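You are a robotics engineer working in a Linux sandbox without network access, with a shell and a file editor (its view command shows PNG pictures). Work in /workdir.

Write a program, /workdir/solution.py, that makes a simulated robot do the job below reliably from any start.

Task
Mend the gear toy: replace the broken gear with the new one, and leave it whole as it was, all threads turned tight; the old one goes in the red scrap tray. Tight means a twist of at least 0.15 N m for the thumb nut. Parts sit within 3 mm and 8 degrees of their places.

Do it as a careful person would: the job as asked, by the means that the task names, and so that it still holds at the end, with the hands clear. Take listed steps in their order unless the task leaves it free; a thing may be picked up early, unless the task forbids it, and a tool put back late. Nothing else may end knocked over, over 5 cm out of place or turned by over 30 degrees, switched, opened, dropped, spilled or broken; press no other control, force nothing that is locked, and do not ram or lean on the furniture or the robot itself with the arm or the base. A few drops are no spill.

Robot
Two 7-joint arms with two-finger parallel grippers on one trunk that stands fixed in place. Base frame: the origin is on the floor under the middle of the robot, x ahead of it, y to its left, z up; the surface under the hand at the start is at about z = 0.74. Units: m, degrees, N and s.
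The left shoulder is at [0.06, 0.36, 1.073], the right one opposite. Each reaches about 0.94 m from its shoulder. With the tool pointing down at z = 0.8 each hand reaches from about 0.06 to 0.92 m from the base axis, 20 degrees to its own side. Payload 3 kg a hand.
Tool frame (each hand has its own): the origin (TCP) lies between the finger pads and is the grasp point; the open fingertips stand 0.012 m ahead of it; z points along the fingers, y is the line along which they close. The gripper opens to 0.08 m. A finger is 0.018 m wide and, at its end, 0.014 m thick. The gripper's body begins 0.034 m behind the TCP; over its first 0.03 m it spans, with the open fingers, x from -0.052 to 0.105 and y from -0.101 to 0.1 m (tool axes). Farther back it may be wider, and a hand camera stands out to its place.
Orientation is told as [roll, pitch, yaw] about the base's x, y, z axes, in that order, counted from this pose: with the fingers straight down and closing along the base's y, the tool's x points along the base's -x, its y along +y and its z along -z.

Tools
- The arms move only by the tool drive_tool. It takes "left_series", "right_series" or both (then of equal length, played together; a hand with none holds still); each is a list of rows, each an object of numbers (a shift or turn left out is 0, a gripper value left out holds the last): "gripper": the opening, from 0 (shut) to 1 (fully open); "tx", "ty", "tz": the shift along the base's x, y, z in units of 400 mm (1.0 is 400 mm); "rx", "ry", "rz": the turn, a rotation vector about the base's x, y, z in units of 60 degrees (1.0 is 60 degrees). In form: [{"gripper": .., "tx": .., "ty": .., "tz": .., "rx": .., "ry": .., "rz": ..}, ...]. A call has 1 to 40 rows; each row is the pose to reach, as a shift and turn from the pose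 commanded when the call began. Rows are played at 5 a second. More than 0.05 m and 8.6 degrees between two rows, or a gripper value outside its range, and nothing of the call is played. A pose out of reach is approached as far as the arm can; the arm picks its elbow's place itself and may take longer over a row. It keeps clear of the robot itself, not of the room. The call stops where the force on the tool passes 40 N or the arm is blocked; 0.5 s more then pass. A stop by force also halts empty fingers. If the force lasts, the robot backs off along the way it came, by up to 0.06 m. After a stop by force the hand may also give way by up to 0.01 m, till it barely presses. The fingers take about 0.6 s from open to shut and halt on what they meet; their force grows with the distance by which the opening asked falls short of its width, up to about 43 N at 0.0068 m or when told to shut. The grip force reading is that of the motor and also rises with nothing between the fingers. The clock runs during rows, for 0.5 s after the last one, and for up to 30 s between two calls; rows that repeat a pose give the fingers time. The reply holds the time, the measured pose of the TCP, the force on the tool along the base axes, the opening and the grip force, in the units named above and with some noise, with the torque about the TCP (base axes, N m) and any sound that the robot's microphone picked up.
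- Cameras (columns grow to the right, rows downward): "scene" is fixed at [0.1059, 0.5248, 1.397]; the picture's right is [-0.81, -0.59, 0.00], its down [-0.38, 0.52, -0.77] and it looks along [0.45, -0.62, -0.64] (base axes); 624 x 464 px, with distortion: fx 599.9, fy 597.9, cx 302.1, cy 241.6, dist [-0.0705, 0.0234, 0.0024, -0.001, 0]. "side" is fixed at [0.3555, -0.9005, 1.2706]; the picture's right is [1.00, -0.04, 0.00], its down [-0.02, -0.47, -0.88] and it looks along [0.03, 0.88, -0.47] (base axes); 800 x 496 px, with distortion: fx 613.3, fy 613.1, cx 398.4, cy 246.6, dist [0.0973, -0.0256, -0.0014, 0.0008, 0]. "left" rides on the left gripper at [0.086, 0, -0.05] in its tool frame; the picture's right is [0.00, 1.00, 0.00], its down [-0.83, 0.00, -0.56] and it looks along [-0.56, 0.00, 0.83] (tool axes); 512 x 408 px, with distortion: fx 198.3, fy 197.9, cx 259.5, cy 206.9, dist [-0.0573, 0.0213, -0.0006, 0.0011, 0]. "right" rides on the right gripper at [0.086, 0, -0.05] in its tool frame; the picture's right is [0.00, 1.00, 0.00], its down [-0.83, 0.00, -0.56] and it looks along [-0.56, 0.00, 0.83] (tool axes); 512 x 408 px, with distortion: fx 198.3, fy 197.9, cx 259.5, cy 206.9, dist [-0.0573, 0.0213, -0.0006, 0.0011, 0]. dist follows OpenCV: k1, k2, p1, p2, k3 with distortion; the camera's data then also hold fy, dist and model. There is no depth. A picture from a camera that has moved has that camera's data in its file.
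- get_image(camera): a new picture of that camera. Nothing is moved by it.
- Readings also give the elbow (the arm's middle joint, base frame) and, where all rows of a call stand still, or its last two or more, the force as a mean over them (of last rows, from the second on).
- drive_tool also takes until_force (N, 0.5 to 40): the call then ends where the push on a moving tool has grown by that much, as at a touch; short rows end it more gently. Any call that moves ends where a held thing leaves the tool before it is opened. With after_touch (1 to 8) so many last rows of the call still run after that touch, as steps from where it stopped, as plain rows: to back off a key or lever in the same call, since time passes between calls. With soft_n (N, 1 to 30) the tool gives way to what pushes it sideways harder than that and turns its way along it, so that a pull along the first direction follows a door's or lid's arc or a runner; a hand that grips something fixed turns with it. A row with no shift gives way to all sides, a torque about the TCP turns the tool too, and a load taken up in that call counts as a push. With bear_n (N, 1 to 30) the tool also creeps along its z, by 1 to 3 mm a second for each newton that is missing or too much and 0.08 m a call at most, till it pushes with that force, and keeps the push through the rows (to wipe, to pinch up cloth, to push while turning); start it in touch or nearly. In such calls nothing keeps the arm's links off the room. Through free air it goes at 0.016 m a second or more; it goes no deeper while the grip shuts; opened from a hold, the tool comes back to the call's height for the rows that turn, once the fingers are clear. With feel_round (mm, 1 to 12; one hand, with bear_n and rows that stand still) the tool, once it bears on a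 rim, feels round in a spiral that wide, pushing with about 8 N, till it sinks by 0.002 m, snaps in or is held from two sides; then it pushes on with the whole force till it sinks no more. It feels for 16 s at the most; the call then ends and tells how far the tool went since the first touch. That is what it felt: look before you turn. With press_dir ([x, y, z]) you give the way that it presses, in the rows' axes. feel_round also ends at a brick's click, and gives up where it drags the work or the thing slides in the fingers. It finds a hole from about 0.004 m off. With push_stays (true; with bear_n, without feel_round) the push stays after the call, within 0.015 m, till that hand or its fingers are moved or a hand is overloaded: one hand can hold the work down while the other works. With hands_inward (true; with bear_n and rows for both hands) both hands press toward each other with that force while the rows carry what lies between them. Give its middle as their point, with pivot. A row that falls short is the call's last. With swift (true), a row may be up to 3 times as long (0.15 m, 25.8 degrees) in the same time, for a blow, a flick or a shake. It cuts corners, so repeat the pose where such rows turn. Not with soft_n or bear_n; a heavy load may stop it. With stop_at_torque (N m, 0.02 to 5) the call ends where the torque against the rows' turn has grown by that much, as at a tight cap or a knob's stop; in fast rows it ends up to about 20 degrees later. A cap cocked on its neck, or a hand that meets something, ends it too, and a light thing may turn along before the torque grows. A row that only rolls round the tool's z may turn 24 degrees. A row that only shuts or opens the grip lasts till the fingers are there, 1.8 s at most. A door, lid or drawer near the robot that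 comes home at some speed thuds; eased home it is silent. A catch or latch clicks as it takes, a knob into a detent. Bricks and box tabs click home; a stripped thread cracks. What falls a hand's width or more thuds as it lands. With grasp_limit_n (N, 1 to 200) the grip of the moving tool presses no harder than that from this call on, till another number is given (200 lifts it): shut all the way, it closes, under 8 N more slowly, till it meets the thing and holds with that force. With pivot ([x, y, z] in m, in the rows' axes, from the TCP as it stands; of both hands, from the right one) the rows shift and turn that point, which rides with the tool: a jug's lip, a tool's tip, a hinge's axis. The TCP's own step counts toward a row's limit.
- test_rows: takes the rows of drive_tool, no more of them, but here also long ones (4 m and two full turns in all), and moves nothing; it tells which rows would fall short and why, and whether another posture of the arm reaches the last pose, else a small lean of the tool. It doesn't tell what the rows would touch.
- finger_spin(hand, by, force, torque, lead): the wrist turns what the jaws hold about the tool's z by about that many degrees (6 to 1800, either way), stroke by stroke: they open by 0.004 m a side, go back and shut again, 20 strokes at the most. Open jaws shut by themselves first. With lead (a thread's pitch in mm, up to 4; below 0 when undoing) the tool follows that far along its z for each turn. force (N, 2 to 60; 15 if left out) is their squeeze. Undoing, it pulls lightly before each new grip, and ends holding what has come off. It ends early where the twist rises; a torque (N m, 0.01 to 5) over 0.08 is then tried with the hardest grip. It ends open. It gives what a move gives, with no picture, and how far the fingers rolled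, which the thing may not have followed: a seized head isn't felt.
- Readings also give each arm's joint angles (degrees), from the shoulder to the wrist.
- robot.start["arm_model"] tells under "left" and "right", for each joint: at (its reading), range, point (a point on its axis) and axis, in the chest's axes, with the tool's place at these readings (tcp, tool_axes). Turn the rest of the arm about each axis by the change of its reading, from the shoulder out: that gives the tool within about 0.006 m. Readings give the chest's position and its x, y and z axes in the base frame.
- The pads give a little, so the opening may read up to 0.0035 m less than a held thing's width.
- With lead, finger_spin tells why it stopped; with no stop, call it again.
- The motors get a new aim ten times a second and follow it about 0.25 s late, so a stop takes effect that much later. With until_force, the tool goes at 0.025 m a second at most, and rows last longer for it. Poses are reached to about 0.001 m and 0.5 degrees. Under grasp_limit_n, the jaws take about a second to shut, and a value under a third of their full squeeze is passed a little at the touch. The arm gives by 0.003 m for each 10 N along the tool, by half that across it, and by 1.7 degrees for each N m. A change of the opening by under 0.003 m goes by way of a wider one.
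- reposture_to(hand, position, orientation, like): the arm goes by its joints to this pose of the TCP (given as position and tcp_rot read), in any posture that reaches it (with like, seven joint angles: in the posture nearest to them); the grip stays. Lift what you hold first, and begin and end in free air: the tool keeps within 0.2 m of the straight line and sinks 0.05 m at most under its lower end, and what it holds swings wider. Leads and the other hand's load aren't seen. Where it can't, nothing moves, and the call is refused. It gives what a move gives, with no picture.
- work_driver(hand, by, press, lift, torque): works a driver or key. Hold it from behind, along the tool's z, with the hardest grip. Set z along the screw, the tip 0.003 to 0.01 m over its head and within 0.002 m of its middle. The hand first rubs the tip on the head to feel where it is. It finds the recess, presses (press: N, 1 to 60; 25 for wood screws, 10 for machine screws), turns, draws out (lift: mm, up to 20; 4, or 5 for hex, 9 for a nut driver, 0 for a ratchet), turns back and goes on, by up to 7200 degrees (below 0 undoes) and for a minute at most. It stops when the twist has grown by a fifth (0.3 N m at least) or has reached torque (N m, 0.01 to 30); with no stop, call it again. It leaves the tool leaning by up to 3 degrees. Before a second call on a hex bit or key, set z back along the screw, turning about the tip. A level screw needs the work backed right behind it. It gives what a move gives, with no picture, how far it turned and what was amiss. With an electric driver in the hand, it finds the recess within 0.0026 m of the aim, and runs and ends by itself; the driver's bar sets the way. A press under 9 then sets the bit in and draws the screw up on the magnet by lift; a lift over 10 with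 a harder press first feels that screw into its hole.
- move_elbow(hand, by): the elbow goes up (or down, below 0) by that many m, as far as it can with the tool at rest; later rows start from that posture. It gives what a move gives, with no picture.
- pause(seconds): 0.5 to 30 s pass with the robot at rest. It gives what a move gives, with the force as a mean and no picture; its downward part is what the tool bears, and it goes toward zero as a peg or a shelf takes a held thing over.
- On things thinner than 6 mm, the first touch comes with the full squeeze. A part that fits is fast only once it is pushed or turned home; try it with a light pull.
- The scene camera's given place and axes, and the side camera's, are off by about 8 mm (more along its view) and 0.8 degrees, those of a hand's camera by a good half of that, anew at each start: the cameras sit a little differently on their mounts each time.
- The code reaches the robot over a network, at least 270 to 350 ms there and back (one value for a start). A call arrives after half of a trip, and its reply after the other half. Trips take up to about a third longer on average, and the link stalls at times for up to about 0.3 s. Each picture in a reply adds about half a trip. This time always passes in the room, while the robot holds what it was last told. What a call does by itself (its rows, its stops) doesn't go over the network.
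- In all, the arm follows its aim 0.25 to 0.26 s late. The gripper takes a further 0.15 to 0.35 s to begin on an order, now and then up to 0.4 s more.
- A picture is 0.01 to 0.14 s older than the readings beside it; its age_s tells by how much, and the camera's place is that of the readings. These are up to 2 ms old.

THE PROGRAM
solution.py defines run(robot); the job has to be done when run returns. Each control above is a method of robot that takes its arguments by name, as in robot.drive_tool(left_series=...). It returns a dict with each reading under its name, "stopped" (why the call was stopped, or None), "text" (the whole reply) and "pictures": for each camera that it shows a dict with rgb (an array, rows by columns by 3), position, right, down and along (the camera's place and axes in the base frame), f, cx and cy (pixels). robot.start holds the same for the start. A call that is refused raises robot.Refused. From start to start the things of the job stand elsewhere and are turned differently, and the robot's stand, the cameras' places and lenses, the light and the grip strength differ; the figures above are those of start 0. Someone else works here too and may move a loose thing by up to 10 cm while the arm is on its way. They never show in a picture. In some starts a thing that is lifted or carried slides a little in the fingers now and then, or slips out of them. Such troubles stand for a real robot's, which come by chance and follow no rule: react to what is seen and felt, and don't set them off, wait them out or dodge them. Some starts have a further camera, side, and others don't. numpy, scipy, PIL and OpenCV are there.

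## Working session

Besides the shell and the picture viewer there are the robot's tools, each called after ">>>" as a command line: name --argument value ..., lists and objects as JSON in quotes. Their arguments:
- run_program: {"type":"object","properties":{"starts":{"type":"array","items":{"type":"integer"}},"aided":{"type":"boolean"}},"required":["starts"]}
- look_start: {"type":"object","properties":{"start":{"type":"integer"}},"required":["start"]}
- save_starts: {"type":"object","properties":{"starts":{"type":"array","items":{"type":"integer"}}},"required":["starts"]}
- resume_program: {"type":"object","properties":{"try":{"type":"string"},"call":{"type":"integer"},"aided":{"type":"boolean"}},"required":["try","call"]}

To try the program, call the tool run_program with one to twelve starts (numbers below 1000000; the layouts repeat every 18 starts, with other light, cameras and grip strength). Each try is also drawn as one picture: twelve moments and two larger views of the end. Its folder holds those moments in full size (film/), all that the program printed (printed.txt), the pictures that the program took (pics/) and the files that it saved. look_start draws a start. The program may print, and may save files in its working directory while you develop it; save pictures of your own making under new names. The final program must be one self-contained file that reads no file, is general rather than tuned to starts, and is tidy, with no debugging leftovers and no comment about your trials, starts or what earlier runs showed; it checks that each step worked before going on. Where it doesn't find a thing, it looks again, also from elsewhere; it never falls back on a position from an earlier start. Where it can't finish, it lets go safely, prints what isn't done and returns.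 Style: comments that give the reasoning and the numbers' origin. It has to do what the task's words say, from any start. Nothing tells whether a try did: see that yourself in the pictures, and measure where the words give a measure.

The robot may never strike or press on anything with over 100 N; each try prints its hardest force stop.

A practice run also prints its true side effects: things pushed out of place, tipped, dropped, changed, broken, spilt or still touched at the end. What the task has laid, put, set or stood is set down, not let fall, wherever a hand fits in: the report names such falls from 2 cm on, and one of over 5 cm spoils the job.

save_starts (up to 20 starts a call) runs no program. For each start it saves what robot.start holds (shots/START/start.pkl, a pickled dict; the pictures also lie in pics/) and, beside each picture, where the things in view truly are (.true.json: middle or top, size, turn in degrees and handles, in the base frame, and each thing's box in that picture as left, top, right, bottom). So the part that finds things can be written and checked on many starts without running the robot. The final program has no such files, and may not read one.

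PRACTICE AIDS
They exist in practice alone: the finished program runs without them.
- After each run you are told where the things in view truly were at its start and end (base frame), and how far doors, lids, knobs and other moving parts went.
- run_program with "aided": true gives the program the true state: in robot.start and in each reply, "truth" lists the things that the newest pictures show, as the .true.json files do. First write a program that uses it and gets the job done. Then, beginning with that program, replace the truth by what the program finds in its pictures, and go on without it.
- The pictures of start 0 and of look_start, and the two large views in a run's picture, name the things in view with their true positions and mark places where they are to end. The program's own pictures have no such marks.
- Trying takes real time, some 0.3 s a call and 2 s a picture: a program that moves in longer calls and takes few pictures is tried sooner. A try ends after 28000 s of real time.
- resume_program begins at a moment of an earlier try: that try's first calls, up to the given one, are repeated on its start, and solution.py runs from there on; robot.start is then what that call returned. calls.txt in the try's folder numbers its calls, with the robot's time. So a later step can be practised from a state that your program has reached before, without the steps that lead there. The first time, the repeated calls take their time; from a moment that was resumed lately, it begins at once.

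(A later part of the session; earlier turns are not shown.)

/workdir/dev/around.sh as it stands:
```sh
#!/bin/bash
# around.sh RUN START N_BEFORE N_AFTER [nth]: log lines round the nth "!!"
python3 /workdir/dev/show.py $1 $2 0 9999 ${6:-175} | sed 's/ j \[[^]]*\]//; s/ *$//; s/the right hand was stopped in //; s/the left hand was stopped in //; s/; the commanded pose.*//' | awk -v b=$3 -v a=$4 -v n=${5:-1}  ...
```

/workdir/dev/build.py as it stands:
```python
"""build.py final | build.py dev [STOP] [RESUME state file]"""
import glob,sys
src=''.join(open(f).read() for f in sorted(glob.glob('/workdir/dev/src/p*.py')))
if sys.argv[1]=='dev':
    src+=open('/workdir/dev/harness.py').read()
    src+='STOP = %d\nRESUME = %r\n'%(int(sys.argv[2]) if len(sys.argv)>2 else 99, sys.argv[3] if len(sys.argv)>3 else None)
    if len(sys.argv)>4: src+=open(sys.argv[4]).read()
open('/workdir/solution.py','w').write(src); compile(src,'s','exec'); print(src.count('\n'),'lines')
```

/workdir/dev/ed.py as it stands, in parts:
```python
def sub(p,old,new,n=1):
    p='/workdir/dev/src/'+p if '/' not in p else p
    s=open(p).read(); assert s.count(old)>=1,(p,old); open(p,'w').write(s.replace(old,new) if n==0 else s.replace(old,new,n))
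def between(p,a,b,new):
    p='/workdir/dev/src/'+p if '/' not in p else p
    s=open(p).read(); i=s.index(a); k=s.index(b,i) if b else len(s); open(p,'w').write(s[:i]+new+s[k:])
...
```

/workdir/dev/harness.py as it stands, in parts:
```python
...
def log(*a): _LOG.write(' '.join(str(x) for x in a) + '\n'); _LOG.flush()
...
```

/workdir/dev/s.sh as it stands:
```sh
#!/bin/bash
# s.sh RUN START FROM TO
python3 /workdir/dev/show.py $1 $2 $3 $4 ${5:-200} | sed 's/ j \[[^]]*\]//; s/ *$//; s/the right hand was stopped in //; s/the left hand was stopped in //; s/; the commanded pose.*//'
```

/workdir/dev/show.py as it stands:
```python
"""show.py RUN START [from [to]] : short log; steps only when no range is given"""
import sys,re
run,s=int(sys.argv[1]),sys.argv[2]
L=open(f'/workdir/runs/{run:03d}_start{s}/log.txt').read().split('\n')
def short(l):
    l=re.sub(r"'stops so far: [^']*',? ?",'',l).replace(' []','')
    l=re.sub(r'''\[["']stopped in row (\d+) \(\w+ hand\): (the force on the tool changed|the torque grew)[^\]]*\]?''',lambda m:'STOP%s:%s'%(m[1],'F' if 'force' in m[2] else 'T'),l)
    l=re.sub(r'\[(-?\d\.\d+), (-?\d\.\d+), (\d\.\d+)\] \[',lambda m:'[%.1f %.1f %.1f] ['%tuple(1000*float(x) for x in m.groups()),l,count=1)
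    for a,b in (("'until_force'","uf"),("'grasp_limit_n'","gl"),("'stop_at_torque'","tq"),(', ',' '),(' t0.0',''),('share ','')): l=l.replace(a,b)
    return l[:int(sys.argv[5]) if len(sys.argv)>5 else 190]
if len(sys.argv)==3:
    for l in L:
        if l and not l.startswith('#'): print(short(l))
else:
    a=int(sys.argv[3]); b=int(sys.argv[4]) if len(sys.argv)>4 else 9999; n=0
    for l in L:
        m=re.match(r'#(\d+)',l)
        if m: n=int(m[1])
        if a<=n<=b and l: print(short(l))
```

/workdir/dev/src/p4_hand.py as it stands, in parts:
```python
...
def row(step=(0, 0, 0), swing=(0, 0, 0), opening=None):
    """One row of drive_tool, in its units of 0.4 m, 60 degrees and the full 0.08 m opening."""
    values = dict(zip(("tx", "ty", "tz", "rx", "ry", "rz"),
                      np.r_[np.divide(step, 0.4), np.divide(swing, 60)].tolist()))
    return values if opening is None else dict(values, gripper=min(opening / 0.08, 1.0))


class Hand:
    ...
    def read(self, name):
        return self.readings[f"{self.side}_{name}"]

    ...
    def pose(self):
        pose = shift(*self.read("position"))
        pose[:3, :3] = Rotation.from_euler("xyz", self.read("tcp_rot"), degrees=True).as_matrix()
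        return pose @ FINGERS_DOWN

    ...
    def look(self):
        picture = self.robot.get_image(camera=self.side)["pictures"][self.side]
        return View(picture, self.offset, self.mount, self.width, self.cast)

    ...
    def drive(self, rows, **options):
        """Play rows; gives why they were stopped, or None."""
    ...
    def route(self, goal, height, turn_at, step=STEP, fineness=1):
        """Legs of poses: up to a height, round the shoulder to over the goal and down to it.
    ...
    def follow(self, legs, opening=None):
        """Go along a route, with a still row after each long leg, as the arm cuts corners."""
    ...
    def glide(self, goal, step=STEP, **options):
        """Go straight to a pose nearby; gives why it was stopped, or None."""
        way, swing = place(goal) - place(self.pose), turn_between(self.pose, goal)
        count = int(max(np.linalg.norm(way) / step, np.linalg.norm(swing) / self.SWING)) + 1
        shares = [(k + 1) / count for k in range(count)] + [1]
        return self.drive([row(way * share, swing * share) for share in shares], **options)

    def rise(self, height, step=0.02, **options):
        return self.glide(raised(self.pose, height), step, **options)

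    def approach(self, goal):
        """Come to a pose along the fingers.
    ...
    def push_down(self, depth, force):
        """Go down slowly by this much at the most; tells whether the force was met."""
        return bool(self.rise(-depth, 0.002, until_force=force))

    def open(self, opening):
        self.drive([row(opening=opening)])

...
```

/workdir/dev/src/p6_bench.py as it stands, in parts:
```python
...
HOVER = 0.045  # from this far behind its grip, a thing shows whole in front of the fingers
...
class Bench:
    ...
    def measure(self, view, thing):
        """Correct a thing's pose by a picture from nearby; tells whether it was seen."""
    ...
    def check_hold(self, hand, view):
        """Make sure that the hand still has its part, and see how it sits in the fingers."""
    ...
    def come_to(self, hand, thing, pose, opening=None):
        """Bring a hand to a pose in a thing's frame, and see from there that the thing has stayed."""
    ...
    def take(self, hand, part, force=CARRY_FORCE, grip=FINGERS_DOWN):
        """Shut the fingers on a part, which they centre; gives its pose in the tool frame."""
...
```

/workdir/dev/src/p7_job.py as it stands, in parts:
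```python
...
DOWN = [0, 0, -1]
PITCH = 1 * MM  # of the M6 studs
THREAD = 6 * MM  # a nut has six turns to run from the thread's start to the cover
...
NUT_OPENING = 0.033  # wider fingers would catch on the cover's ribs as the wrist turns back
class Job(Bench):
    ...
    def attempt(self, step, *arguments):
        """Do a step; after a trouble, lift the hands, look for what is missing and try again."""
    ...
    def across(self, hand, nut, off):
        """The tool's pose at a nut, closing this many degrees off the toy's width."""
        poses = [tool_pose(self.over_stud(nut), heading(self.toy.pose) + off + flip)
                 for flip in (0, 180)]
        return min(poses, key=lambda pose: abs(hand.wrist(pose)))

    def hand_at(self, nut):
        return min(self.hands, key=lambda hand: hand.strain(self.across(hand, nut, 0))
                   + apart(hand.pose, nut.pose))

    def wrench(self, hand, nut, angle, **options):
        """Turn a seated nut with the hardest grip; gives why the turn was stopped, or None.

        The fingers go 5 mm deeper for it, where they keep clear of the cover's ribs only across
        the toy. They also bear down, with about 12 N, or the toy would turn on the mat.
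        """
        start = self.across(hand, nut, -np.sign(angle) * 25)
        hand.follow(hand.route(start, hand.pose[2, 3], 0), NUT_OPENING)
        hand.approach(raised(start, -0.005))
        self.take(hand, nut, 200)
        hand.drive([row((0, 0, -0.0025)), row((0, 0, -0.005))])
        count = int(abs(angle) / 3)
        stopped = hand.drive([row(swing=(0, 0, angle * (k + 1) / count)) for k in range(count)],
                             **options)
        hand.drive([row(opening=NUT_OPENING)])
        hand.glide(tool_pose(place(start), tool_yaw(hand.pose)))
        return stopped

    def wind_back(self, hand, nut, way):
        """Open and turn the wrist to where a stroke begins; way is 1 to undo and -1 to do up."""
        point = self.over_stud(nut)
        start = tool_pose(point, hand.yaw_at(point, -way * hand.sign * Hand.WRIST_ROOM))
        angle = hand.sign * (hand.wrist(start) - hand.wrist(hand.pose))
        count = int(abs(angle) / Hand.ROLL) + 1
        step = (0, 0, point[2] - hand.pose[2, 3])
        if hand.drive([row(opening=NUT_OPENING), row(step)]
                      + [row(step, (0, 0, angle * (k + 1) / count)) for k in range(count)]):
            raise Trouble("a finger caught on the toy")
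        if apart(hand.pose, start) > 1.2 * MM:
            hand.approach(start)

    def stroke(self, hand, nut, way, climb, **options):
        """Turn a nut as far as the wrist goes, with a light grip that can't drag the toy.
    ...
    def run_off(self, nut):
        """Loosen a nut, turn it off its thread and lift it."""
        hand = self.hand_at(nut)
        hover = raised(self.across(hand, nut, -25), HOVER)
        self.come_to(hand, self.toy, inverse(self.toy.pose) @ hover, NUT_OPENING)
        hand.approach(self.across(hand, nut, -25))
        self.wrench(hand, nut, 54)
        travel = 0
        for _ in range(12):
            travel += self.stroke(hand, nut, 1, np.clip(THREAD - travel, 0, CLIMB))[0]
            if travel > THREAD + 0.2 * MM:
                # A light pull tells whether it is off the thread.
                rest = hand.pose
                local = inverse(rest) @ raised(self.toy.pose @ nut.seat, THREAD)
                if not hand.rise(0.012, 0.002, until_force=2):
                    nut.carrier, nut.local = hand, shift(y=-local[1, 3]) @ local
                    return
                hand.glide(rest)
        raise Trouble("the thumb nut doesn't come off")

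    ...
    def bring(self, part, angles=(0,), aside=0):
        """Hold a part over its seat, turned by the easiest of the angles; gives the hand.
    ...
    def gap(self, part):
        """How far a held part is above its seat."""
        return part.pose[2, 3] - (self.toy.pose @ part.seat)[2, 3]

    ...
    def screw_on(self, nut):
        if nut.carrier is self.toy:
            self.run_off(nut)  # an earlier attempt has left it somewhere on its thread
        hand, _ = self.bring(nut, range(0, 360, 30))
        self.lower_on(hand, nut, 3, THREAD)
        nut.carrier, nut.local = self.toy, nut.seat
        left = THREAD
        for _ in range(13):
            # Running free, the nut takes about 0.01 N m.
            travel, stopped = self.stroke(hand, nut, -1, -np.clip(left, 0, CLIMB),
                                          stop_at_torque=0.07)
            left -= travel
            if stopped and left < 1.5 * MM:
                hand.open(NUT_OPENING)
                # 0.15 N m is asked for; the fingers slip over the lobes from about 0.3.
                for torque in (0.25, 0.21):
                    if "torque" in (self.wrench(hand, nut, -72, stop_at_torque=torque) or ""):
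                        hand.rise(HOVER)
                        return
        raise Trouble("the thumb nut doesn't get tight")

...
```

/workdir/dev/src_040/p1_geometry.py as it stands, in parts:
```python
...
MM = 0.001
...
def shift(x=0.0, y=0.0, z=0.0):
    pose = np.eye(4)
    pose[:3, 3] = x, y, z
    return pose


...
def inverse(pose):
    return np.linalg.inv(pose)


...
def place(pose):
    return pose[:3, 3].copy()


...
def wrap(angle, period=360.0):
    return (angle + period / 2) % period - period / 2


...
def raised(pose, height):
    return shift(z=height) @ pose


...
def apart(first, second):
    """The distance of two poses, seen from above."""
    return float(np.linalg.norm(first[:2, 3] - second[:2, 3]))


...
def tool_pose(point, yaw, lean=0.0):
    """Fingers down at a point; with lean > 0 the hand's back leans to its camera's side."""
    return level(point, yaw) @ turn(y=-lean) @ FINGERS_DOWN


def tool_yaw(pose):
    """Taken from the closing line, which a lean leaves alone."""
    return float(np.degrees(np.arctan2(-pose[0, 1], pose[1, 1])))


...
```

```bash
cd /workdir; dev/s.sh 42 38 96 119 170 | tail -32; echo ....; dev/s.sh 42 38 240 279 190
```

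```text
#96 219s r x14 [408.1 -230.5 816.2] [0.3 0.0 -153.4] w 0.0248 F [-0.3 0.0 -2.3] Tz -0.02 {gl: 12}
#97 223s r x15 [408.9 -230.7 816.8] [0.3 -0.3 -76.0] w 0.0328 F [-0.8 -0.3 0.8] Tz 0.02
#98 229s r x14 [408.5 -230.7 817.5] [0.3 0.0 -153.7] w 0.0249 F [-0.7 0.3 3.5] Tz 0.03 {gl: 12}
#99 233s r x14 [408.9 -230.8 814.3] [0.3 -0.1 -76.2] w 0.0331 F [-0.3 -1.4 -0.4] Tz -0.02
#100 237s r x14 [408.8 -230.4 814.9] [0.4 -0.3 -153.3] w 0.0254 F [1.7 0.4 -0.4] Tz 0.01 {gl: 12}
#101 241s r x15 [408.5 -230.5 815.7] [0.4 -0.2 -76.1] w 0.0333 F [0.0 -0.1 -0.6] Tz 0.01
#102 246s r x14 [408.9 -230.3 816.7] [0.4 -0.2 -153.9] w 0.0247 F [-0.7 0.7 -0.3] Tz -0.01 {gl: 12}
#103 250s r x14 [408.6 -230.7 815.6] [0.3 0.0 -76.2] w 0.0329 F [-0.4 -0.8 -0.2] Tz -0.02
#104 254s r x14 [408.3 -230.7 816.5] [0.4 0.0 -153.3] w 0.0257 F [-0.3 -1.1 0.4] Tz -0.01 {gl: 12}
#105 258s r x15 [409.1 -230.3 815.1] [0.3 -0.1 -76.6] w 0.0325 F [0.6 -0.3 0.1] Tz 0.01
#106 262s r x14 [408.6 -230.4 816.3] [0.3 -0.1 -153.7] w 0.0248 F [-0.2 0.4 0.3] Tz 0.01 {gl: 12}
#107 266s r x14 [408.4 -230.6 815.4] [0.5 -0.1 -76.4] w 0.0331 F [-0.5 0.8 0.0] Tz 0.02
#108 271s r x14 [408.6 -230.6 816.2] [0.1 -0.2 -153.6] w 0.0252 F [-0.9 0.1 0.1] Tz -0.01 {gl: 12}
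#109 275s r x15 [408.2 -230.0 815.1] [0.3 -0.1 -76.2] w 0.0334 F [0.7 0.5 -0.6] Tz 0.0
#110 280s r x14 [408.7 -230.0 815.8] [0.2 -0.1 -153.7] w 0.0253 F [-1.4 0.1 0.5] Tz -0.02 {gl: 12}
#111 282s r x8 [408.5 -230.3 827.9] [0.2 -0.1 -154.0] w 0.0253 F [0.3 1.3 0.1] Tz 0.01 {uf: 2}
#112 290s l x6 [479.6 361.0 931.2] [0.0 -0.1 -23.1] w 0.0373 F [-0.3 0.0 -0.3] Tz -0.02
#113 294s r x18 [512.2 -74.4 784.7] [0.3 -0.1 176.3] w 0.0253 F [-0.2 -0.2 0.2] Tz -0.01
#114 pic20 right
   hold thumb nut 0.76 in tool [-0.5  0.  15.5] was [-0.1  0.  15.8] turned [0.  0.7 0. ] (511.7 -74.5 769.2 y-117.8 t0.7) TRUE [0.512 -0.074] y30.0 t0 z[0.769 0.783]
#115 297s r x5 [513.2 -75.1 769.4] [0.1 -0.6 175.7] w 0.0253 F [-0.5 -0.3 -0.4] Tz 0.0 {uf: 3}
#116 298s r x12 [513.4 -74.8 764.4] [0.1 -0.6 175.8] w 0.0253 F [0.3 0.5 0.7] Tz 0.0 {uf: 2} STOP5:F
#117 300s r x1 [513.4 -74.8 764.4] [0.1 -0.6 175.7] w 0.0413 F [-0.09 0.01 -0.12] Tz 0.03
#118 301s r x4 [514.2 -75.7 809.4] [0.1 -0.5 175.8] w 0.0413 F [0.1 1.0 0.0] Tz 0.02
#119 pic21 right
   measure thumb nut True 0.68 (513.3 -74.9 749.0 y-118.3) change (-0.2 0.6 0.0 y-0.0) TRUE [0.513 -0.075] y29.0 t0 z[0.749 0.763]
== 4 unscrew a thumb nut call 119 real 596 cpu 34
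....
#240 pic38 left
   hold thumb nut 0.85 in tool [ 0.4  0.  16. ] was [ 0.5  0.  16.1] turned [ 0.  -0.2 -0. ] (402.9 -61.4 829.6 y-27.6 t0.2) TRUE [0.402 -0.061] y115.0 t0 z[0.829 0.844]
   measure toy True 0.73 (405.8 -145.9 749.0 y-87.3) change (-0.3 -0.2 0.0 y0.3) TRUE [0.406 -0.146] y-88.0 t0 z[0.749 0.805]
#241 583s l x2 [401.9 -62.9 841.3] [-0.2 -0.3 -27.2] w 0.0249 F [-0.7 -0.6 -0.2] Tz 0.02
#242 584s l x3 [402.7 -61.8 833.6] [-0.2 -0.4 -27.2] w 0.0249 F [0.9 0.0 -0.6] Tz 0.0 {uf: 6}
#243 586s l x3 [402.0 -62.4 827.7] [-0.2 0.2 -27.7] w 0.0249 F [0.0 -0.6 0.5] Tz -0.02 {uf: 6}
#244 587s l x2 [402.2 -62.3 824.9] [0.1 -0.3 -27.3] w 0.0249 F [1.1 0.4 0.2] Tz 0.02 {uf: 6}
#245 589s l x8 [402.1 -61.9 817.9] [0.3 -0.4 -27.3] w 0.0249 F [-0.5 0.4 -2.2] Tz 0.05 {uf: 3} STOP6:F
#246 592s l x6 [401.8 -63.3 816.5] [0.1 -0.3 45.4] w 0.0331 F [-0.8 0.1 -0.1] Tz -0.03
#247 593s l x2 [401.4 -61.6 818.6] [0.0 0.2 44.5] w 0.0331 F [0.3 -0.5 0.0] Tz 0.01 {uf: 6}
#248 594s l x2 [401.5 -61.5 815.6] [0.0 0.2 44.9] w 0.0331 F [0.1 -0.8 0.6] Tz -0.01 {uf: 6}
#249 595s l x2 [402.3 -62.0 815.5] [0.1 -0.3 45.4] w 0.0331 F [0.3 0.4 -0.4] Tz 0.02 {uf: 6}
#250 600s l x14 [402.3 -62.2 814.5] [-0.1 -0.2 123.2] w 0.0248 F [0.0 -0.1 0.2] Tz -0.04 {gl: 12 tq: 0.07}
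#251 604s l x14 [402.3 -62.7 814.7] [0.1 -0.4 45.7] w 0.033 F [-0.3 0.0 -0.7] Tz 0.01
#252 608s l x14 [402.5 -61.7 814.0] [-0.1 -0.2 122.9] w 0.0256 F [-0.2 2.0 -0.8] Tz -0.02 {gl: 12 tq: 0.07}
#253 612s l x15 [402.9 -61.9 815.5] [0.0 -0.4 45.8] w 0.0328 F [0.0 0.1 -0.4] Tz -0.03
#254 616s l x14 [402.7 -62.4 815.0] [-0.2 -0.2 122.9] w 0.0252 F [0.0 1.4 0.5] Tz -0.03 {gl: 12 tq: 0.07}
#255 620s l x15 [403.0 -62.6 815.0] [-0.1 -0.3 46.1] w 0.0331 F [0.7 0.5 0.3] Tz -0.03
#256 622s l x2 [401.2 -62.0 816.5] [0.1 0.1 44.1] w 0.0331 F [0.1 -0.2 0.3] Tz 0.0 {uf: 6}
#257 623s l x2 [402.7 -61.5 815.4] [0.1 0.1 45.2] w 0.0331 F [-0.7 0.4 0.1] Tz 0.0 {uf: 6}
#258 627s l x14 [402.0 -61.3 814.5] [-0.1 0.0 122.9] w 0.0249 F [1.3 1.6 -0.1] Tz -0.02 {gl: 12 tq: 0.07}
#259 632s l x15 [401.8 -61.3 814.8] [-0.1 -0.2 45.9] w 0.0327 F [-0.4 0.0 -0.2] Tz 0.0
#260 636s l x14 [402.0 -61.4 814.0] [0.0 -0.2 123.2] w 0.0256 F [0.1 1.1 0.5] Tz -0.03 {gl: 12 tq: 0.07}
#261 640s l x14 [402.6 -61.1 816.4] [0.3 0.0 45.9] w 0.0327 F [0.2 -0.3 -0.9] Tz -0.03
#262 641s l x2 [401.1 -62.0 815.0] [-0.2 -0.1 44.4] w 0.0327 F [0.1 -0.1 -0.4] Tz 0.02 {uf: 6}
#263 642s l x2 [401.9 -62.4 816.3] [-0.2 -0.1 44.9] w 0.0327 F [-0.1 1.4 -0.2] Tz -0.04 {uf: 6}
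#264 647s l x14 [402.0 -62.5 815.0] [-0.3 -0.1 122.8] w 0.0255 F [1.0 0.9 0.3] Tz -0.04 {gl: 12 tq: 0.07}
#265 651s l x15 [401.9 -62.1 815.5] [-0.2 -0.3 45.8] w 0.0333 F [-0.6 -0.2 -1.2] Tz 0.02
#266 656s l x14 [402.2 -62.0 814.2] [-0.2 0.0 122.8] w 0.0249 F [-1.6 3.9 1.2] Tz -0.03 {gl: 12 tq: 0.07}
#267 660s l x15 [401.8 -62.0 815.7] [0.0 0.0 45.7] w 0.0329 F [0.5 0.6 0.7] Tz 0.01
#268 664s l x14 [401.3 -62.6 814.8] [-0.4 0.0 174.2] w 0.0248 F [0.2 1.1 -0.4] Tz -0.06 {gl: 12 tq: 0.07} STOP13:T
#269 665s l x1 [401.6 -62.6 815.0] [-0.4 0.0 174.8] w 0.0331 F [-0.86 0.21 -0.29] Tz 0.0
#270 668s l x10 [402.2 -62.0 816.1] [0.0 0.1 -62.5] w 0.0331 F [-0.5 -0.2 -0.4] Tz 0.0
#271 669s l x2 [402.4 -61.9 813.4] [0.0 0.1 -62.5] w 0.0331 F [-0.4 -0.5 0.1] Tz 0.03 {uf: 6}
#272 670s l x2 [401.4 -62.1 810.0] [0.0 0.1 -62.0] w 0.0331 F [-0.9 0.7 0.2] Tz -0.01 {uf: 6}
#273 672s l x2 [401.8 -61.8 810.7] [0.3 -0.3 -62.5] w 0.0331 F [0.1 0.9 0.0] Tz 0.0 {uf: 6}
#274 673s l x2 [401.4 -61.9 810.6] [0.2 -0.3 -62.5] w 0.0247 F [-0.79 -0.19 0.25] Tz 0.05 {gl: 200}
#275 674s l x2 [401.4 -61.9 810.6] [0.3 -0.3 -62.5] w 0.0247 F [-3.3 1.4 13.0] Tz -0.03
#276 678s l x24 [401.8 -62.1 810.3] [0.0 -0.5 -84.9] w 0.0247 F [-0.5 -1.1 -0.5] Tz -0.08 {tq: 0.25} STOP9:T
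#277 680s l x1 [401.8 -62.0 810.3] [0.0 -0.5 -84.9] w 0.0336 F [-0.44 -0.04 0.08] Tz 0.01
#278 681s l x2 [401.6 -62.3 814.9] [-0.1 0.2 -84.9] w 0.0336 F [-0.1 -0.1 0.7] Tz 0.01
#279 683s l x4 [401.9 -61.9 860.3] [-0.1 0.0 -84.8] w 0.0336 F [0.4 0.6 1.1] Tz 0.0
== 10 screw a thumb nut tight call 279 real 1401 cpu 52
   grip thumb nut right lean part -0 world -0 h 10 w 25 resid 0 awk 0.0
```

```bash
cd /workdir; grep -m3 "torque grew" runs/042_start38/log.txt | cut -c1-520; cat > dev/x_torque.py <<'EOF'

def HOOK(job, index):
    if index != 3: return False
    nut = job.nuts[1]; hand = job.hand_at(nut)
    job.come_to(hand, job.toy, inverse(job.toy.pose) @ raised(job.across(hand, nut, -25), HOVER), NUT_OPENING)
    hand.approach(job.across(hand, nut, -25))
    def curve(label, way, n, step=1.0, more=0):
        start = job.across(hand, nut, -way * 25)
        hand.follow(hand.route(start, hand.pose[2, 3], 0), NUT_OPENING)
        hand.approach(raised(start, -0.005)); job.take(hand, nut, 200)
        hand.drive([row((0, 0, -0.0025)), row((0, 0, -0.005))]); c = [(0, hand.read('ft_torque')[2])]; y0 = tool_yaw(hand.pose)
        for k in range(n):
            hand.drive([row(swing=(0, 0, way * step))]); c.append((round(wrap(tool_yaw(hand.pose) - y0), 1), hand.read('ft_torque')[2]))
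            if way < 0 and len(c) > 3 and min(x[1] for x in c[-3:]) > 0.3: break
        log('CURVE', label, ' '.join('%.0f:%d' % (a, round(100 * t)) for a, t in c))
        if more: hand.drive([row(swing=(0, 0, way * 3 * (k + 1))) for k in range(more // 3)])
        hand.drive([row(opening=NUT_OPENING)]); hand.glide(tool_pose(place(start), tool_yaw(hand.pose)))
    def snug():
        t, s = job.stroke(hand, nut, -1, 0, stop_at_torque=0.07); log('CURVE snug', round(t / PITCH * 360), s); hand.open(NUT_OPENING)
    curve('original undo', 1, 30, more=24)
    snug(); log('CURVE', job.wrench(hand, nut, -72, stop_at_torque=0.25))
    curve('undo after 0.25', 1, 24, more=30)
    snug(); curve('tighten', -1, 45)
    curve('undo after that', 1, 24, more=30)
    snug(); log('CURVE', job.wrench(hand, nut, -72, stop_at_torque=0.31))
    curve('undo after 0.31', 1, 24, more=30)
    return True
EOF
python3 dev/build.py dev 99 "" dev/x_torque.py
```

```text
#268 664s l x14 [0.4013, -0.0626, 0.8148] [-0.4, 0.0, 174.2] w 0.0248 F [0.2, 1.1, -0.4] Tz -0.06 j [-83, -34, 137, 126, -163, 130] {'grasp_limit_n': 12, 'stop_at_torque': 0.07} ['stopped in row 13 (left hand): the torque grew by the amount asked; the commanded pose is now the measured one']
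#276 678s l x24 [0.4018, -0.0621, 0.8103] [0.0, -0.5, -84.9] w 0.0247 F [-0.5, -1.1, -0.5] Tz -0.08 j [-70, -46, 123, 124, -73, 126] {'stop_at_torque': 0.25} ['stopped in row 9 (left hand): the torque grew by the amount asked; the commanded pose is now the measured one']
#314 795s r x14 [0.4088, -0.2304, 0.8148] [-0.2, -0.4, 12.8] w 0.0248 F [0.2, 0.7, 0.3] Tz -0.06 j [55, 8, -30, 160, -4, 138] {'grasp_limit_n': 12, 'stop_at_torque': 0.07} ['stops so far: 1, the hardest at 40 N', 'stopped in row 11 (right hand): the torque grew by the amount asked; the commanded pose is now the measured one']
1995 lines
```

>>> run_program --starts '[38,39]' --aided true

```text
start 38: the program ran to its end; ended at 500 s after 327 calls; force stops 1, the hardest at 40 N; side effects: none; picture: runs/043_start38/film.png
truly, at the start (base frame, m): gear toy base middle [0.404, -0.146, 0.777], turned -88.0 degrees; crank gear middle [0.403, -0.104, 0.788], turned -73.0 degrees; flower gear middle [0.406, -0.188, 0.788], turned -73.0 degrees; new gear middle [0.522, -0.392, 0.759], turned -175.0 degrees; gear cover middle [0.404, -0.146, 0.795], turned -88.0 degrees; thumb nut middle [0.401, -0.062, 0.801], turned -88.0 degrees; thumb nut middle [0.407, -0.23, 0.801], turned -88.0 degrees; crank middle [0.406, -0.114, 0.819], turned -73.0 degrees; flower wheel middle [0.407, -0.19, 0.816], turned -73.0 degrees; broken gear middle [0.407, -0.146, 0.778], turned -88.0 degrees; scrap top [0.489, 0.107, 0.753], turned -90.0 degrees; gear toy leaflet middle [0.735, -0.187, 0.873], turned -101.0 degrees; red scrap tray middle [0.489, 0.107, 0.761], turned -90.0 degrees; tennis ball middle [0.703, 0.315, 0.777], turned 96.0 degrees; repair board middle [0.408, -0.162, 0.744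], turned -90.0 degrees; white odds dish middle [0.703, 0.315, 0.751], turned -83.0 degrees
truly, at the end (base frame, m): gear toy base middle [0.407, -0.147, 0.777], turned -88.0 degrees; crank gear middle [0.405, -0.104, 0.788], turned -72.0 degrees; flower gear middle [0.408, -0.189, 0.788], turned -73.0 degrees; new gear middle [0.523, -0.391, 0.759], turned -175.0 degrees; gear cover middle [0.407, -0.147, 0.795], turned -88.0 degrees; thumb nut middle [0.404, -0.063, 0.801], turned -88.0 degrees; thumb nut middle [0.41, -0.23, 0.801], turned -61.0 degrees; crank middle [0.341, 0.015, 0.771], turned -73.0 degrees; flower wheel middle [0.427, -0.414, 0.768], turned -73.0 degrees; broken gear middle [0.41, -0.147, 0.778], turned -88.0 degrees; scrap top [0.49, 0.108, 0.753], turned -90.0 degrees; repair board middle [0.408, -0.162, 0.744], turned -90.0 degrees; red scrap tray middle [0.49, 0.108, 0.761], turned -90.0 degrees; tennis ball middle [0.703, 0.315, 0.777], turned 96.0 degrees; gear toy leaflet middle [0.735, -0.187, 0.873], turned -101.0 degrees; white odds dish middle [0.703, 0.315, 0.751], turned -83.0 degrees
Trying again: the crank doesn't come off.
DONE 500.2 real 1010 cpu 24 mem 246

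start 39: the program ran to its end; ended at 485 s after 307 calls; force stops 0; side effects: none; picture: runs/043_start39/film.png
truly, at the start (base frame, m): gear toy base middle [0.437, -0.175, 0.777], turned -100.0 degrees; crank gear middle [0.445, -0.134, 0.788], turned -85.0 degrees; flower gear middle [0.43, -0.216, 0.788], turned -85.0 degrees; new gear middle [0.468, -0.34, 0.759], turned 55.0 degrees; gear cover middle [0.437, -0.175, 0.795], turned -100.0 degrees; thumb nut middle [0.452, -0.092, 0.801], turned -100.0 degrees; thumb nut middle [0.423, -0.258, 0.801], turned -100.0 degrees; crank middle [0.446, -0.144, 0.819], turned -85.0 degrees; flower wheel middle [0.43, -0.218, 0.816], turned -85.0 degrees; broken gear middle [0.44, -0.175, 0.778], turned -100.0 degrees; scrap top [0.531, 0.035, 0.753], turned 87.0 degrees; red scrap tray middle [0.531, 0.035, 0.761], turned 87.0 degrees; repair board middle [0.469, -0.129, 0.744], turned -89.0 degrees; gear toy leaflet middle [0.835, -0.004, 0.873], turned -79.0 degrees
truly, at the end (base frame, m): gear toy base middle [0.441, -0.176, 0.777], turned -101.0 degrees; crank gear middle [0.448, -0.135, 0.788], turned -85.0 degrees; flower gear middle [0.433, -0.217, 0.788], turned -86.0 degrees; new gear middle [0.469, -0.34, 0.759], turned 55.0 degrees; gear cover middle [0.441, -0.176, 0.795], turned -101.0 degrees; thumb nut middle [0.456, -0.093, 0.801], turned -101.0 degrees; thumb nut middle [0.425, -0.259, 0.801], turned -86.0 degrees; crank middle [0.407, -0.008, 0.771], turned -54.0 degrees; flower wheel middle [0.452, -0.441, 0.768], turned -85.0 degrees; broken gear middle [0.444, -0.177, 0.778], turned -100.0 degrees; scrap top [0.532, 0.035, 0.753], turned 87.0 degrees; repair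 board middle [0.469, -0.129, 0.744], turned -89.0 degrees; red scrap tray middle [0.532, 0.035, 0.761], turned 87.0 degrees; tennis ball middle [0.726, 0.384, 0.777], turned 90.0 degrees; white odds dish middle [0.726, 0.384, 0.751], turned -89.0 degrees; gear toy leaflet middle [0.835, -0.004, 0.873], turned -79.0 degrees
DONE 484.4 real 995 cpu 22 mem 245
```

```bash
cd /workdir; for s in 38 39; do grep CURVE runs/043_start$s/log.txt | cut -c1-420 | sed 's/stopped in row/row/; s/; the commanded.*//'; done; dev/around.sh 43 38 9 3
```

```text
CURVE original undo 0:1 1:-2 2:2 3:-2 4:-7 5:-1 6:-1 7:-2 8:0 9:-1 10:2 11:-6 12:-3 13:-7 14:0 15:5 16:-2 17:0 18:-2 19:-2 20:1 21:0 22:-1 23:2 24:-2 25:-2 26:0 27:-1 28:-1 29:-3 30:-1
CURVE snug 53 row 5 (right hand): the torque grew by the amount asked
CURVE row 12 (right hand): the torque grew by the amount asked
CURVE undo after 0.25 0:-5 1:-12 2:-22 3:-14 4:-10 5:-5 6:-8 7:-4 8:-13 9:-9 10:-13 11:-5 12:-9 13:-10 14:-3 15:-6 16:-9 17:-6 18:-6 19:-9 20:-5 21:-4 22:-5 23:3 24:-4
CURVE snug 38 row 4 (right hand): the torque grew by the amount asked
CURVE tighten 0:0 -1:7 -2:7 -3:6 -4:3 -5:4 -6:5 -6:2 -8:12 -9:9 -10:5 -11:-1 -12:7 -13:7 -14:6 -15:11 -15:7 -17:4 -18:11 -19:10 -19:6 -20:10 -22:9 -23:17 -23:6 -25:17 -26:12 -26:13 -28:18 -28:16 -30:13 -30:18 -32:19 -32:15 -33:19 -34:24 -35:26 -36:27 -37:28 -38:15 -39:31 -40:28 -41:29 -42:29 -44:37 -44:34
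CURVE undo after that 0:12 1:-18 1:-16 3:-17 4:-9 5:-15 6:-19 6:-17 8:-16 8:-7 9:-32 10:-26 11:-20 12:-16 14:-24 14:-22 15:-21 16:-19 17:-19 19:-14 20:-21 21:-18 22:-10 22:-11 24:-14
CURVE snug 15 row 3 (right hand): the torque grew by the amount asked
CURVE row 8 (right hand): the torque grew by the amount asked
CURVE undo after 0.31 0:7 1:-22 2:-22 3:-11 4:-18 5:-14 6:-15 7:-11 8:-7 9:-10 10:-6 11:-16 12:-9 13:-6 14:-7 15:-8 16:-4 17:-10 18:-7 19:-13 20:-9 21:-1 22:-8 23:-1 24:-6
CURVE original undo 0:4 1:-1 2:-3 3:-1 4:-4 5:2 6:-2 7:-2 8:-4 9:1 10:0 11:-2 12:4 13:-3 14:-1 15:-5 16:0 17:-5 18:3 19:-2 20:-3 21:3 22:-1 23:4 24:-4 25:1 26:1 27:1 28:-2 29:3 30:3
CURVE snug 49 row 5 (right hand): the torque grew by the amount asked
CURVE row 11 (right hand): the torque grew by the amount asked
CURVE undo after 0.25 0:-2 1:-13 2:-11 2:-14 3:-15 4:-16 6:-5 6:-11 8:-9 8:-13 10:-7 10:-7 11:-7 12:-3 14:-4 15:-5 16:-8 17:-2 18:-5 19:-4 20:-5 21:-4 22:-1 23:-3 24:0
CURVE snug 51 row 5 (right hand): the torque grew by the amount asked
CURVE tighten 0:2 -1:5 -2:12 -3:6 -4:9 -5:11 -6:13 -7:14 -8:11 -9:11 -10:13 -11:16 -12:21 -13:15 -13:10 -15:13 -16:15 -16:14 -18:16 -19:15 -20:11 -21:14 -22:13 -22:7 -24:9 -25:10 -26:5 -27:1 -28:7 -29:5 -30:16 -30:17 -32:24 -32:18 -34:20 -34:25 -35:19 -36:25 -37:32 -38:27 -39:18 -40:32 -41:34 -42:33
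CURVE undo after that 0:9 1:-7 2:-1 3:-7 4:-1 5:-2 6:-1 7:-1 8:-12 9:-16 9:-18 10:-18 12:-21 12:-17 14:-21 14:-10 16:-18 16:-11 17:-20 18:-18 20:-17 20:-17 22:-17 22:-17 24:-16
CURVE snug 16 row 4 (right hand): the torque grew by the amount asked
CURVE row 13 (right hand): the torque grew by the amount asked
CURVE undo after 0.31 0:2 0:-7 1:-12 3:-13 4:-9 4:-7 5:-14 6:-15 8:-10 8:-12 10:-8 11:-7 12:-4 13:0 14:-7 15:-12 15:-12 16:-9 18:-16 18:-14 19:-8 21:-14 22:-10 22:-11 23:-6
#65 153s l x18 [402.2 -103.9 860.5] [0.0 -18.0 -72.0] w 0.0367 F [-0.5 0.6 -0.3] Tz -0.02
#66 pic16 left
   measure toy True 0.81 (405.0 -146.4 749.0 y-87.8) change (-0.1 0.2 0.0 y-0.0) TRUE [0.405 -0.146] y-88.0 t0 z[0.749 0.805]
#67 156s l x9 [404.0 -103.3 825.3] [0.0 -18.0 -72.0] w 0.0367 F [0.4 0.6 -0.3] Tz -0.04 {uf: 6}
#68 158s l x3 [403.1 -103.7 819.0] [0.0 -18.0 -72.0] w 0.0367 F [0.7 -0.1 0.4] Tz 0.0 {uf: 6}
#69 159s l x2 [403.6 -104.0 816.2] [0.0 -18.0 -72.0] w 0.0367 F [0.0 0.1 0.2] Tz -0.02 {uf: 6}
#70 160s l x2 [402.8 -104.3 816.6] [0.0 -18.0 -72.0] w 0.0367 F [0.2 -1.1 -0.3] Tz -0.02 {uf: 6}
#71 162s l x2 [402.6 -104.2 816.7] [0.0 -18.0 -72.0] w 0.0215 F [0.01 0.01 0.08] Tz 0.0 {gl: 200}
#72 163s l x9 [402.3 -103.6 818.5] [0.0 -18.0 -72.0] w 0.0215 F [-0.1 0.3 -0.7] Tz 0.01  ['heard: pop' 'stopped in row 2 (right hand): the force on th
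!! Trying again: the crank doesn't come off.
#73 164s l x1 [402.4 -103.7 818.5] [0.0 -18.0 -72.0] w 0.0292 F [0.04 -0.01 -0.02] Tz 0.01
#74 166s l x5 [402.6 -103.9 879.0] [0.0 -18.0 -72.0] w 0.0292 F [0.0 -0.6 -0.3] Tz 0.0
#75 168s r x5 [406.5 -189.6 879.8] [-0.1 -31.5 92.0] w 0.0148 F [0.0 0.8 -0.7] Tz 0.0
```

```bash
cd /workdir; n=$(grep -n "CURVE original" runs/043_start39/log.txt | cut -d: -f1); python3 dev/show.py 43 39 76 96 150 | sed 's/ j \[[^]]*\]//'; grep -n "^#7[23] " runs/043_start38/log.txt | cut -c1-420; for s in 36 37 38 39 40 41; do python3 dev/show.py 42 $s 0 200 150 | grep -A3 -m2 "gl: 200" | grep -c x18; done
```

```text
#76 pic17 left
   hold crank 0.51 in tool [ 6.4 -0.1 18. ] was [ 6.7  0.  18.2] turned [0.  0.2 0. ] (400.5 1.8 768.3 y-54.6 t0.3) TRUE [0.407 -0.007] y-54.0 t0 z[0.
#77 179s l x4 [400.3 -0.6 773.7] [-0.1 -18.4 -54.4] w 0.0215 F [0.1 0.5 0.3] Tz -0.01 {uf: 3} 
#78 181s l x12 [401.1 0.1 768.2] [-0.1 -18.4 -54.4] w 0.0215 F [-0.2 0.1 0.7] Tz -0.04 {uf: 2} STOP5:F
#79 183s l x1 [401.2 0.2 768.2] [-0.1 -18.4 -54.4] w 0.0372 F [0.12 0.02 -0.17] Tz -0.01  
#80 184s l x4 [393.0 9.6 810.2] [-0.1 -18.4 -54.4] w 0.0372 F [-0.3 -0.4 0.5] Tz -0.01  
#81 pic18 left
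   measure crank True 0.68 (400.5 0.7 749.0 y-53.7) change (-0.4 -0.1 0.0 y0.4) TRUE [0.407 -0.008] y-54.0 t0 z[0.749 0.793]
#82 188s l x10 [441.5 183.2 928.4] [0.1 0.1 -33.0] w 0.0372 F [-0.6 0.6 -0.2] Tz -0.01  
#83 192s r x15 [423.9 -258.1 859.9] [-0.2 -0.1 55.3] w 0.0327 F [-1.0 0.1 0.6] Tz 0.0  
#84 pic19 right
   measure toy True 0.86 (438.7 -175.5 749.0 y-100.0) change (-0.1 0.5 0.0 y-0.2) TRUE [0.438 -0.175] y-100.0 t0 z[0.749 0.805]
#85 195s r x9 [424.7 -258.5 823.0] [-0.2 -0.1 54.8] w 0.0327 F [-0.2 0.1 -0.2] Tz -0.01 {uf: 6} 
#86 196s r x2 [423.5 -258.4 819.4] [0.5 0.2 54.8] w 0.0327 F [0.0 0.5 0.5] Tz -0.03 {uf: 6} 
#87 198s r x2 [423.6 -258.4 815.9] [-0.2 0.0 55.3] w 0.0327 F [0.2 -0.5 0.4] Tz 0.05 {uf: 6} 
#88 199s r x2 [423.7 -258.4 815.9] [-0.2 0.0 54.8] w 0.0327 F [-0.5 0.2 -0.1] Tz 0.04 {uf: 6} 
#89 200s r x4 [424.9 -257.8 814.9] [0.3 -0.2 54.8] w 0.0327 F [-0.5 0.7 -0.3] Tz 0.01  
#90 202s r x2 [424.3 -258.1 814.5] [0.1 0.2 55.1] w 0.0327 F [0.0 0.9 -0.3] Tz 0.0 {uf: 6} 
#91 203s r x2 [423.3 -257.6 809.3] [0.1 0.2 55.1] w 0.0327 F [0.0 -0.3 0.1] Tz -0.02 {uf: 6} 
#92 204s r x2 [423.9 -258.5 810.6] [-0.1 -0.2 55.1] w 0.0327 F [0.0 0.4 0.6] Tz -0.02 {uf: 6} 
#93 206s r x2 [423.8 -258.4 810.5] [-0.1 -0.2 54.6] w 0.0251 F [-0.25 -0.04 -0.13] Tz 0.0 {gl: 200} 
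#94 207s r x2 [423.9 -258.4 810.5] [0.0 -0.2 54.7] w 0.0251 F [-6.7 -1.0 12.9] Tz 0.04  
#95 208s r x1 [424.0 -258.4 810.4] [0.0 -0.3 55.6] w 0.0251 F [-5.6 3.0 12.1] Tz -0.01  
#96 209s r x1 [424.1 -258.5 810.4] [-0.2 -0.2 56.6] w 0.0251 F [-4.5 1.8 9.8] Tz -0.03  
87:#72 163s l x9 [0.4023, -0.1036, 0.8185] [0.0, -18.0, -72.0] w 0.0215 F [-0.1, 0.3, -0.7] Tz 0.01 j [37, 28, 15, 132, -22, 132]  ['heard: pop', 'stopped in row 2 (right hand): the force on the tool passed its limit at 40 N (the readings are from after the stop); the commanded pose is now the measured one']
89:#73 164s l x1 [0.4024, -0.1037, 0.8185] [0.0, -18.0, -72.0] w 0.0292 F [0.04, -0.01, -0.02] Tz 0.01 j [37, 28, 15, 132, -22, 132]  
0
0
0
0
0
0Exception ignored on flushing sys.stdout:
BrokenPipeError: [Errno 32] Broken pipe
Traceback (most recent call last):
  File "/workdir/dev/show.py", line 19, in <module>
    if a<=n<=b and l: print(short(l))
                      ~~~~~^^^^^^^^^^
BrokenPipeError: [Errno 32] Broken pipe
Traceback (most recent call last):
  File "/workdir/dev/show.py", line 4, in <module>
    L=open(f'/workdir/runs/{run:03d}_start{s}/log.txt').read().split('\n')
      ~~~~^^^^^^^^^^^^^^^^^^^^^^^^^^^^^^^^^^^^^^^^^^^^^
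FileNotFoundError: [Errno 2] No such file or directory: '/workdir/runs/042_start39/log.txt'
Traceback (most recent call last):
  File "/workdir/dev/show.py", line 19, in <module>
    if a<=n<=b and l: print(short(l))
                      ~~~~~^^^^^^^^^^
BrokenPipeError: [Errno 32] Broken pipe
```

```bash
cd /workdir; cat dev/ed.py; cat > /tmp/e.py <<'EOF'
exec(open('/workdir/dev/ed.py').read())
between(J,'    def wrench(self','    def wind_back(', '''    def wrench(self, hand, nut, angle, enough=np.inf):
        """Turn a seated nut with the hardest grip; tells whether its twist rose to enough.

        The fingers go 5 mm deeper for it, where they keep clear of the cover's ribs only across
        the toy. They also bear down, with about 12 N, or the toy would turn on the mat.
        """
        way = np.sign(angle)
        start = self.across(hand, nut, -way * 25)
        hand.follow(hand.route(start, hand.pose[2, 3], 0), NUT_OPENING)
        hand.approach(raised(start, -0.005))
        self.take(hand, nut, 200)
        hand.drive([row((0, 0, -0.0025)), row((0, 0, -0.005))])
        # The torque jitters while the wrist turns, so it is read at rest, as a mean of three.
        twists = [0, 0, 0]
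        while len(twists) - 3 < abs(angle) / 4 and np.mean(twists[-3:]) < enough:
            hand.drive([row(swing=(0, 0, way * 4))])
            twists.append(-way * hand.read("ft_torque")[2])
        hand.drive([row(opening=NUT_OPENING)])
        hand.glide(tool_pose(place(start), tool_yaw(hand.pose)))
        return np.mean(twists[-3:]) >= enough

''')
sub(J,'self.wrench(hand, nut, 54)','self.wrench(hand, nut, 48)')
sub(J,'''                for torque in (0.25, 0.21):
                    if "torque" in (self.wrench(hand, nut, -72, stop_at_torque=torque) or ""):
                        hand.rise(HOVER)
                        return
''','''                if any(self.wrench(hand, nut, -72, twist) for twist in (0.26, 0.23, 0.2)):
                    hand.rise(HOVER)
                    return
''')
EOF
python3 /tmp/e.py; cat > dev/x_seat.py <<'EOF'

def HOOK(job, index):
    if index != 4: return False
    nut = job.nuts[1]; rng = np.random.default_rng(int(job.toy.pose[0, 3] * 1e4))
    twist = [row(swing=(0, 0, a)) for a in (6, 12, 18, 24, 18, 12, 6, 0)]
    def spiral(r):
        k = np.arange(1, 17); rad = r * np.minimum(1, np.minimum(k / 3, (16 - k) / 3))
        return [row((q * np.cos(a), q * np.sin(a), 0), (0, 0, 8 * (i % 2 == 0))) for i, (q, a) in enumerate(zip(rad, k * np.pi / 4))]
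    S = {'still': lambda h: h.drive([row()] * 8, bear_n=5, press_dir=DOWN),
         'twist': lambda h: h.drive(twist, bear_n=5, press_dir=DOWN),
         'soft': lambda h: h.drive(twist, bear_n=5, soft_n=1.5, press_dir=DOWN),
         'spiral': lambda h: h.drive(spiral(1.5 * MM), bear_n=5, press_dir=DOWN)}
    for r in (1.0, 1.6, 2.4):
        for name, f in S.items():
            try:
                hand, _ = job.bring(nut, range(0, 360, 30))
                toy0 = job.toy.pose; a = rng.uniform(0, 6.28)
                goal = shift(r * MM * np.cos(a), r * MM * np.sin(a)) @ job.toy.pose @ nut.seat @ inverse(nut.local)
                hand.glide(raised(goal, nut.entry + 0.02)); hand.approach(raised(goal, nut.entry + 0.004))
                hand.push_down(job.gap(nut) - THREAD + 0.004, 3); g0 = job.gap(nut); p0 = hand.pose
                s = f(hand); g1 = job.gap(nut); F = hand.read('force'); p1 = hand.pose
                hand.push_down(max(job.gap(nut) - THREAD, 0) + 0.004, 3); g2 = job.gap(nut)
                hand.drive([row(swing=(0, 0, q)) for q in (15, 30, 45)])
                up = hand.rise(0.016, 0.003, until_force=3); hand.rise(0.025)
                v = hand.look(); l0 = nut.local; job.check_hold(hand, v); job.measure(v, job.toy)
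                log('SEAT', name, r, 'gap %.1f %.1f %.1f' % (g0 / MM, g1 / MM, g2 / MM), 'F', F, 'hand moved', np.round((place(p1) - place(p0))[:2] / MM, 1), 'toy moved %.1f' % (apart(toy0 @ nut.seat, job.toy.pose @ nut.seat) / MM),
                    'slid', np.round((place(nut.local) - place(l0)) / MM, 1), 'up', bool(up), (s or '')[:60])
            except Trouble as e:
                log('SEAT', name, r, 'trouble', e)
    job.attempt(job.screw_on, nut)
    return True
EOF
python3 dev/build.py dev 99 "" dev/x_seat.py
```

```text
def sub(p,old,new,n=1):
    p='/workdir/dev/src/'+p if '/' not in p else p
    s=open(p).read(); assert s.count(old)>=1,(p,old); open(p,'w').write(s.replace(old,new) if n==0 else s.replace(old,new,n))
def between(p,a,b,new):
    p='/workdir/dev/src/'+p if '/' not in p else p
    s=open(p).read(); i=s.index(a); k=s.index(b,i) if b else len(s); open(p,'w').write(s[:i]+new+s[k:])
G,S,V,H,R,B,J='p1_geometry.py','p2_shapes.py','p3_vision.py','p4_hand.py','p5_room.py','p6_bench.py','p7_job.py'
2001 lines
```

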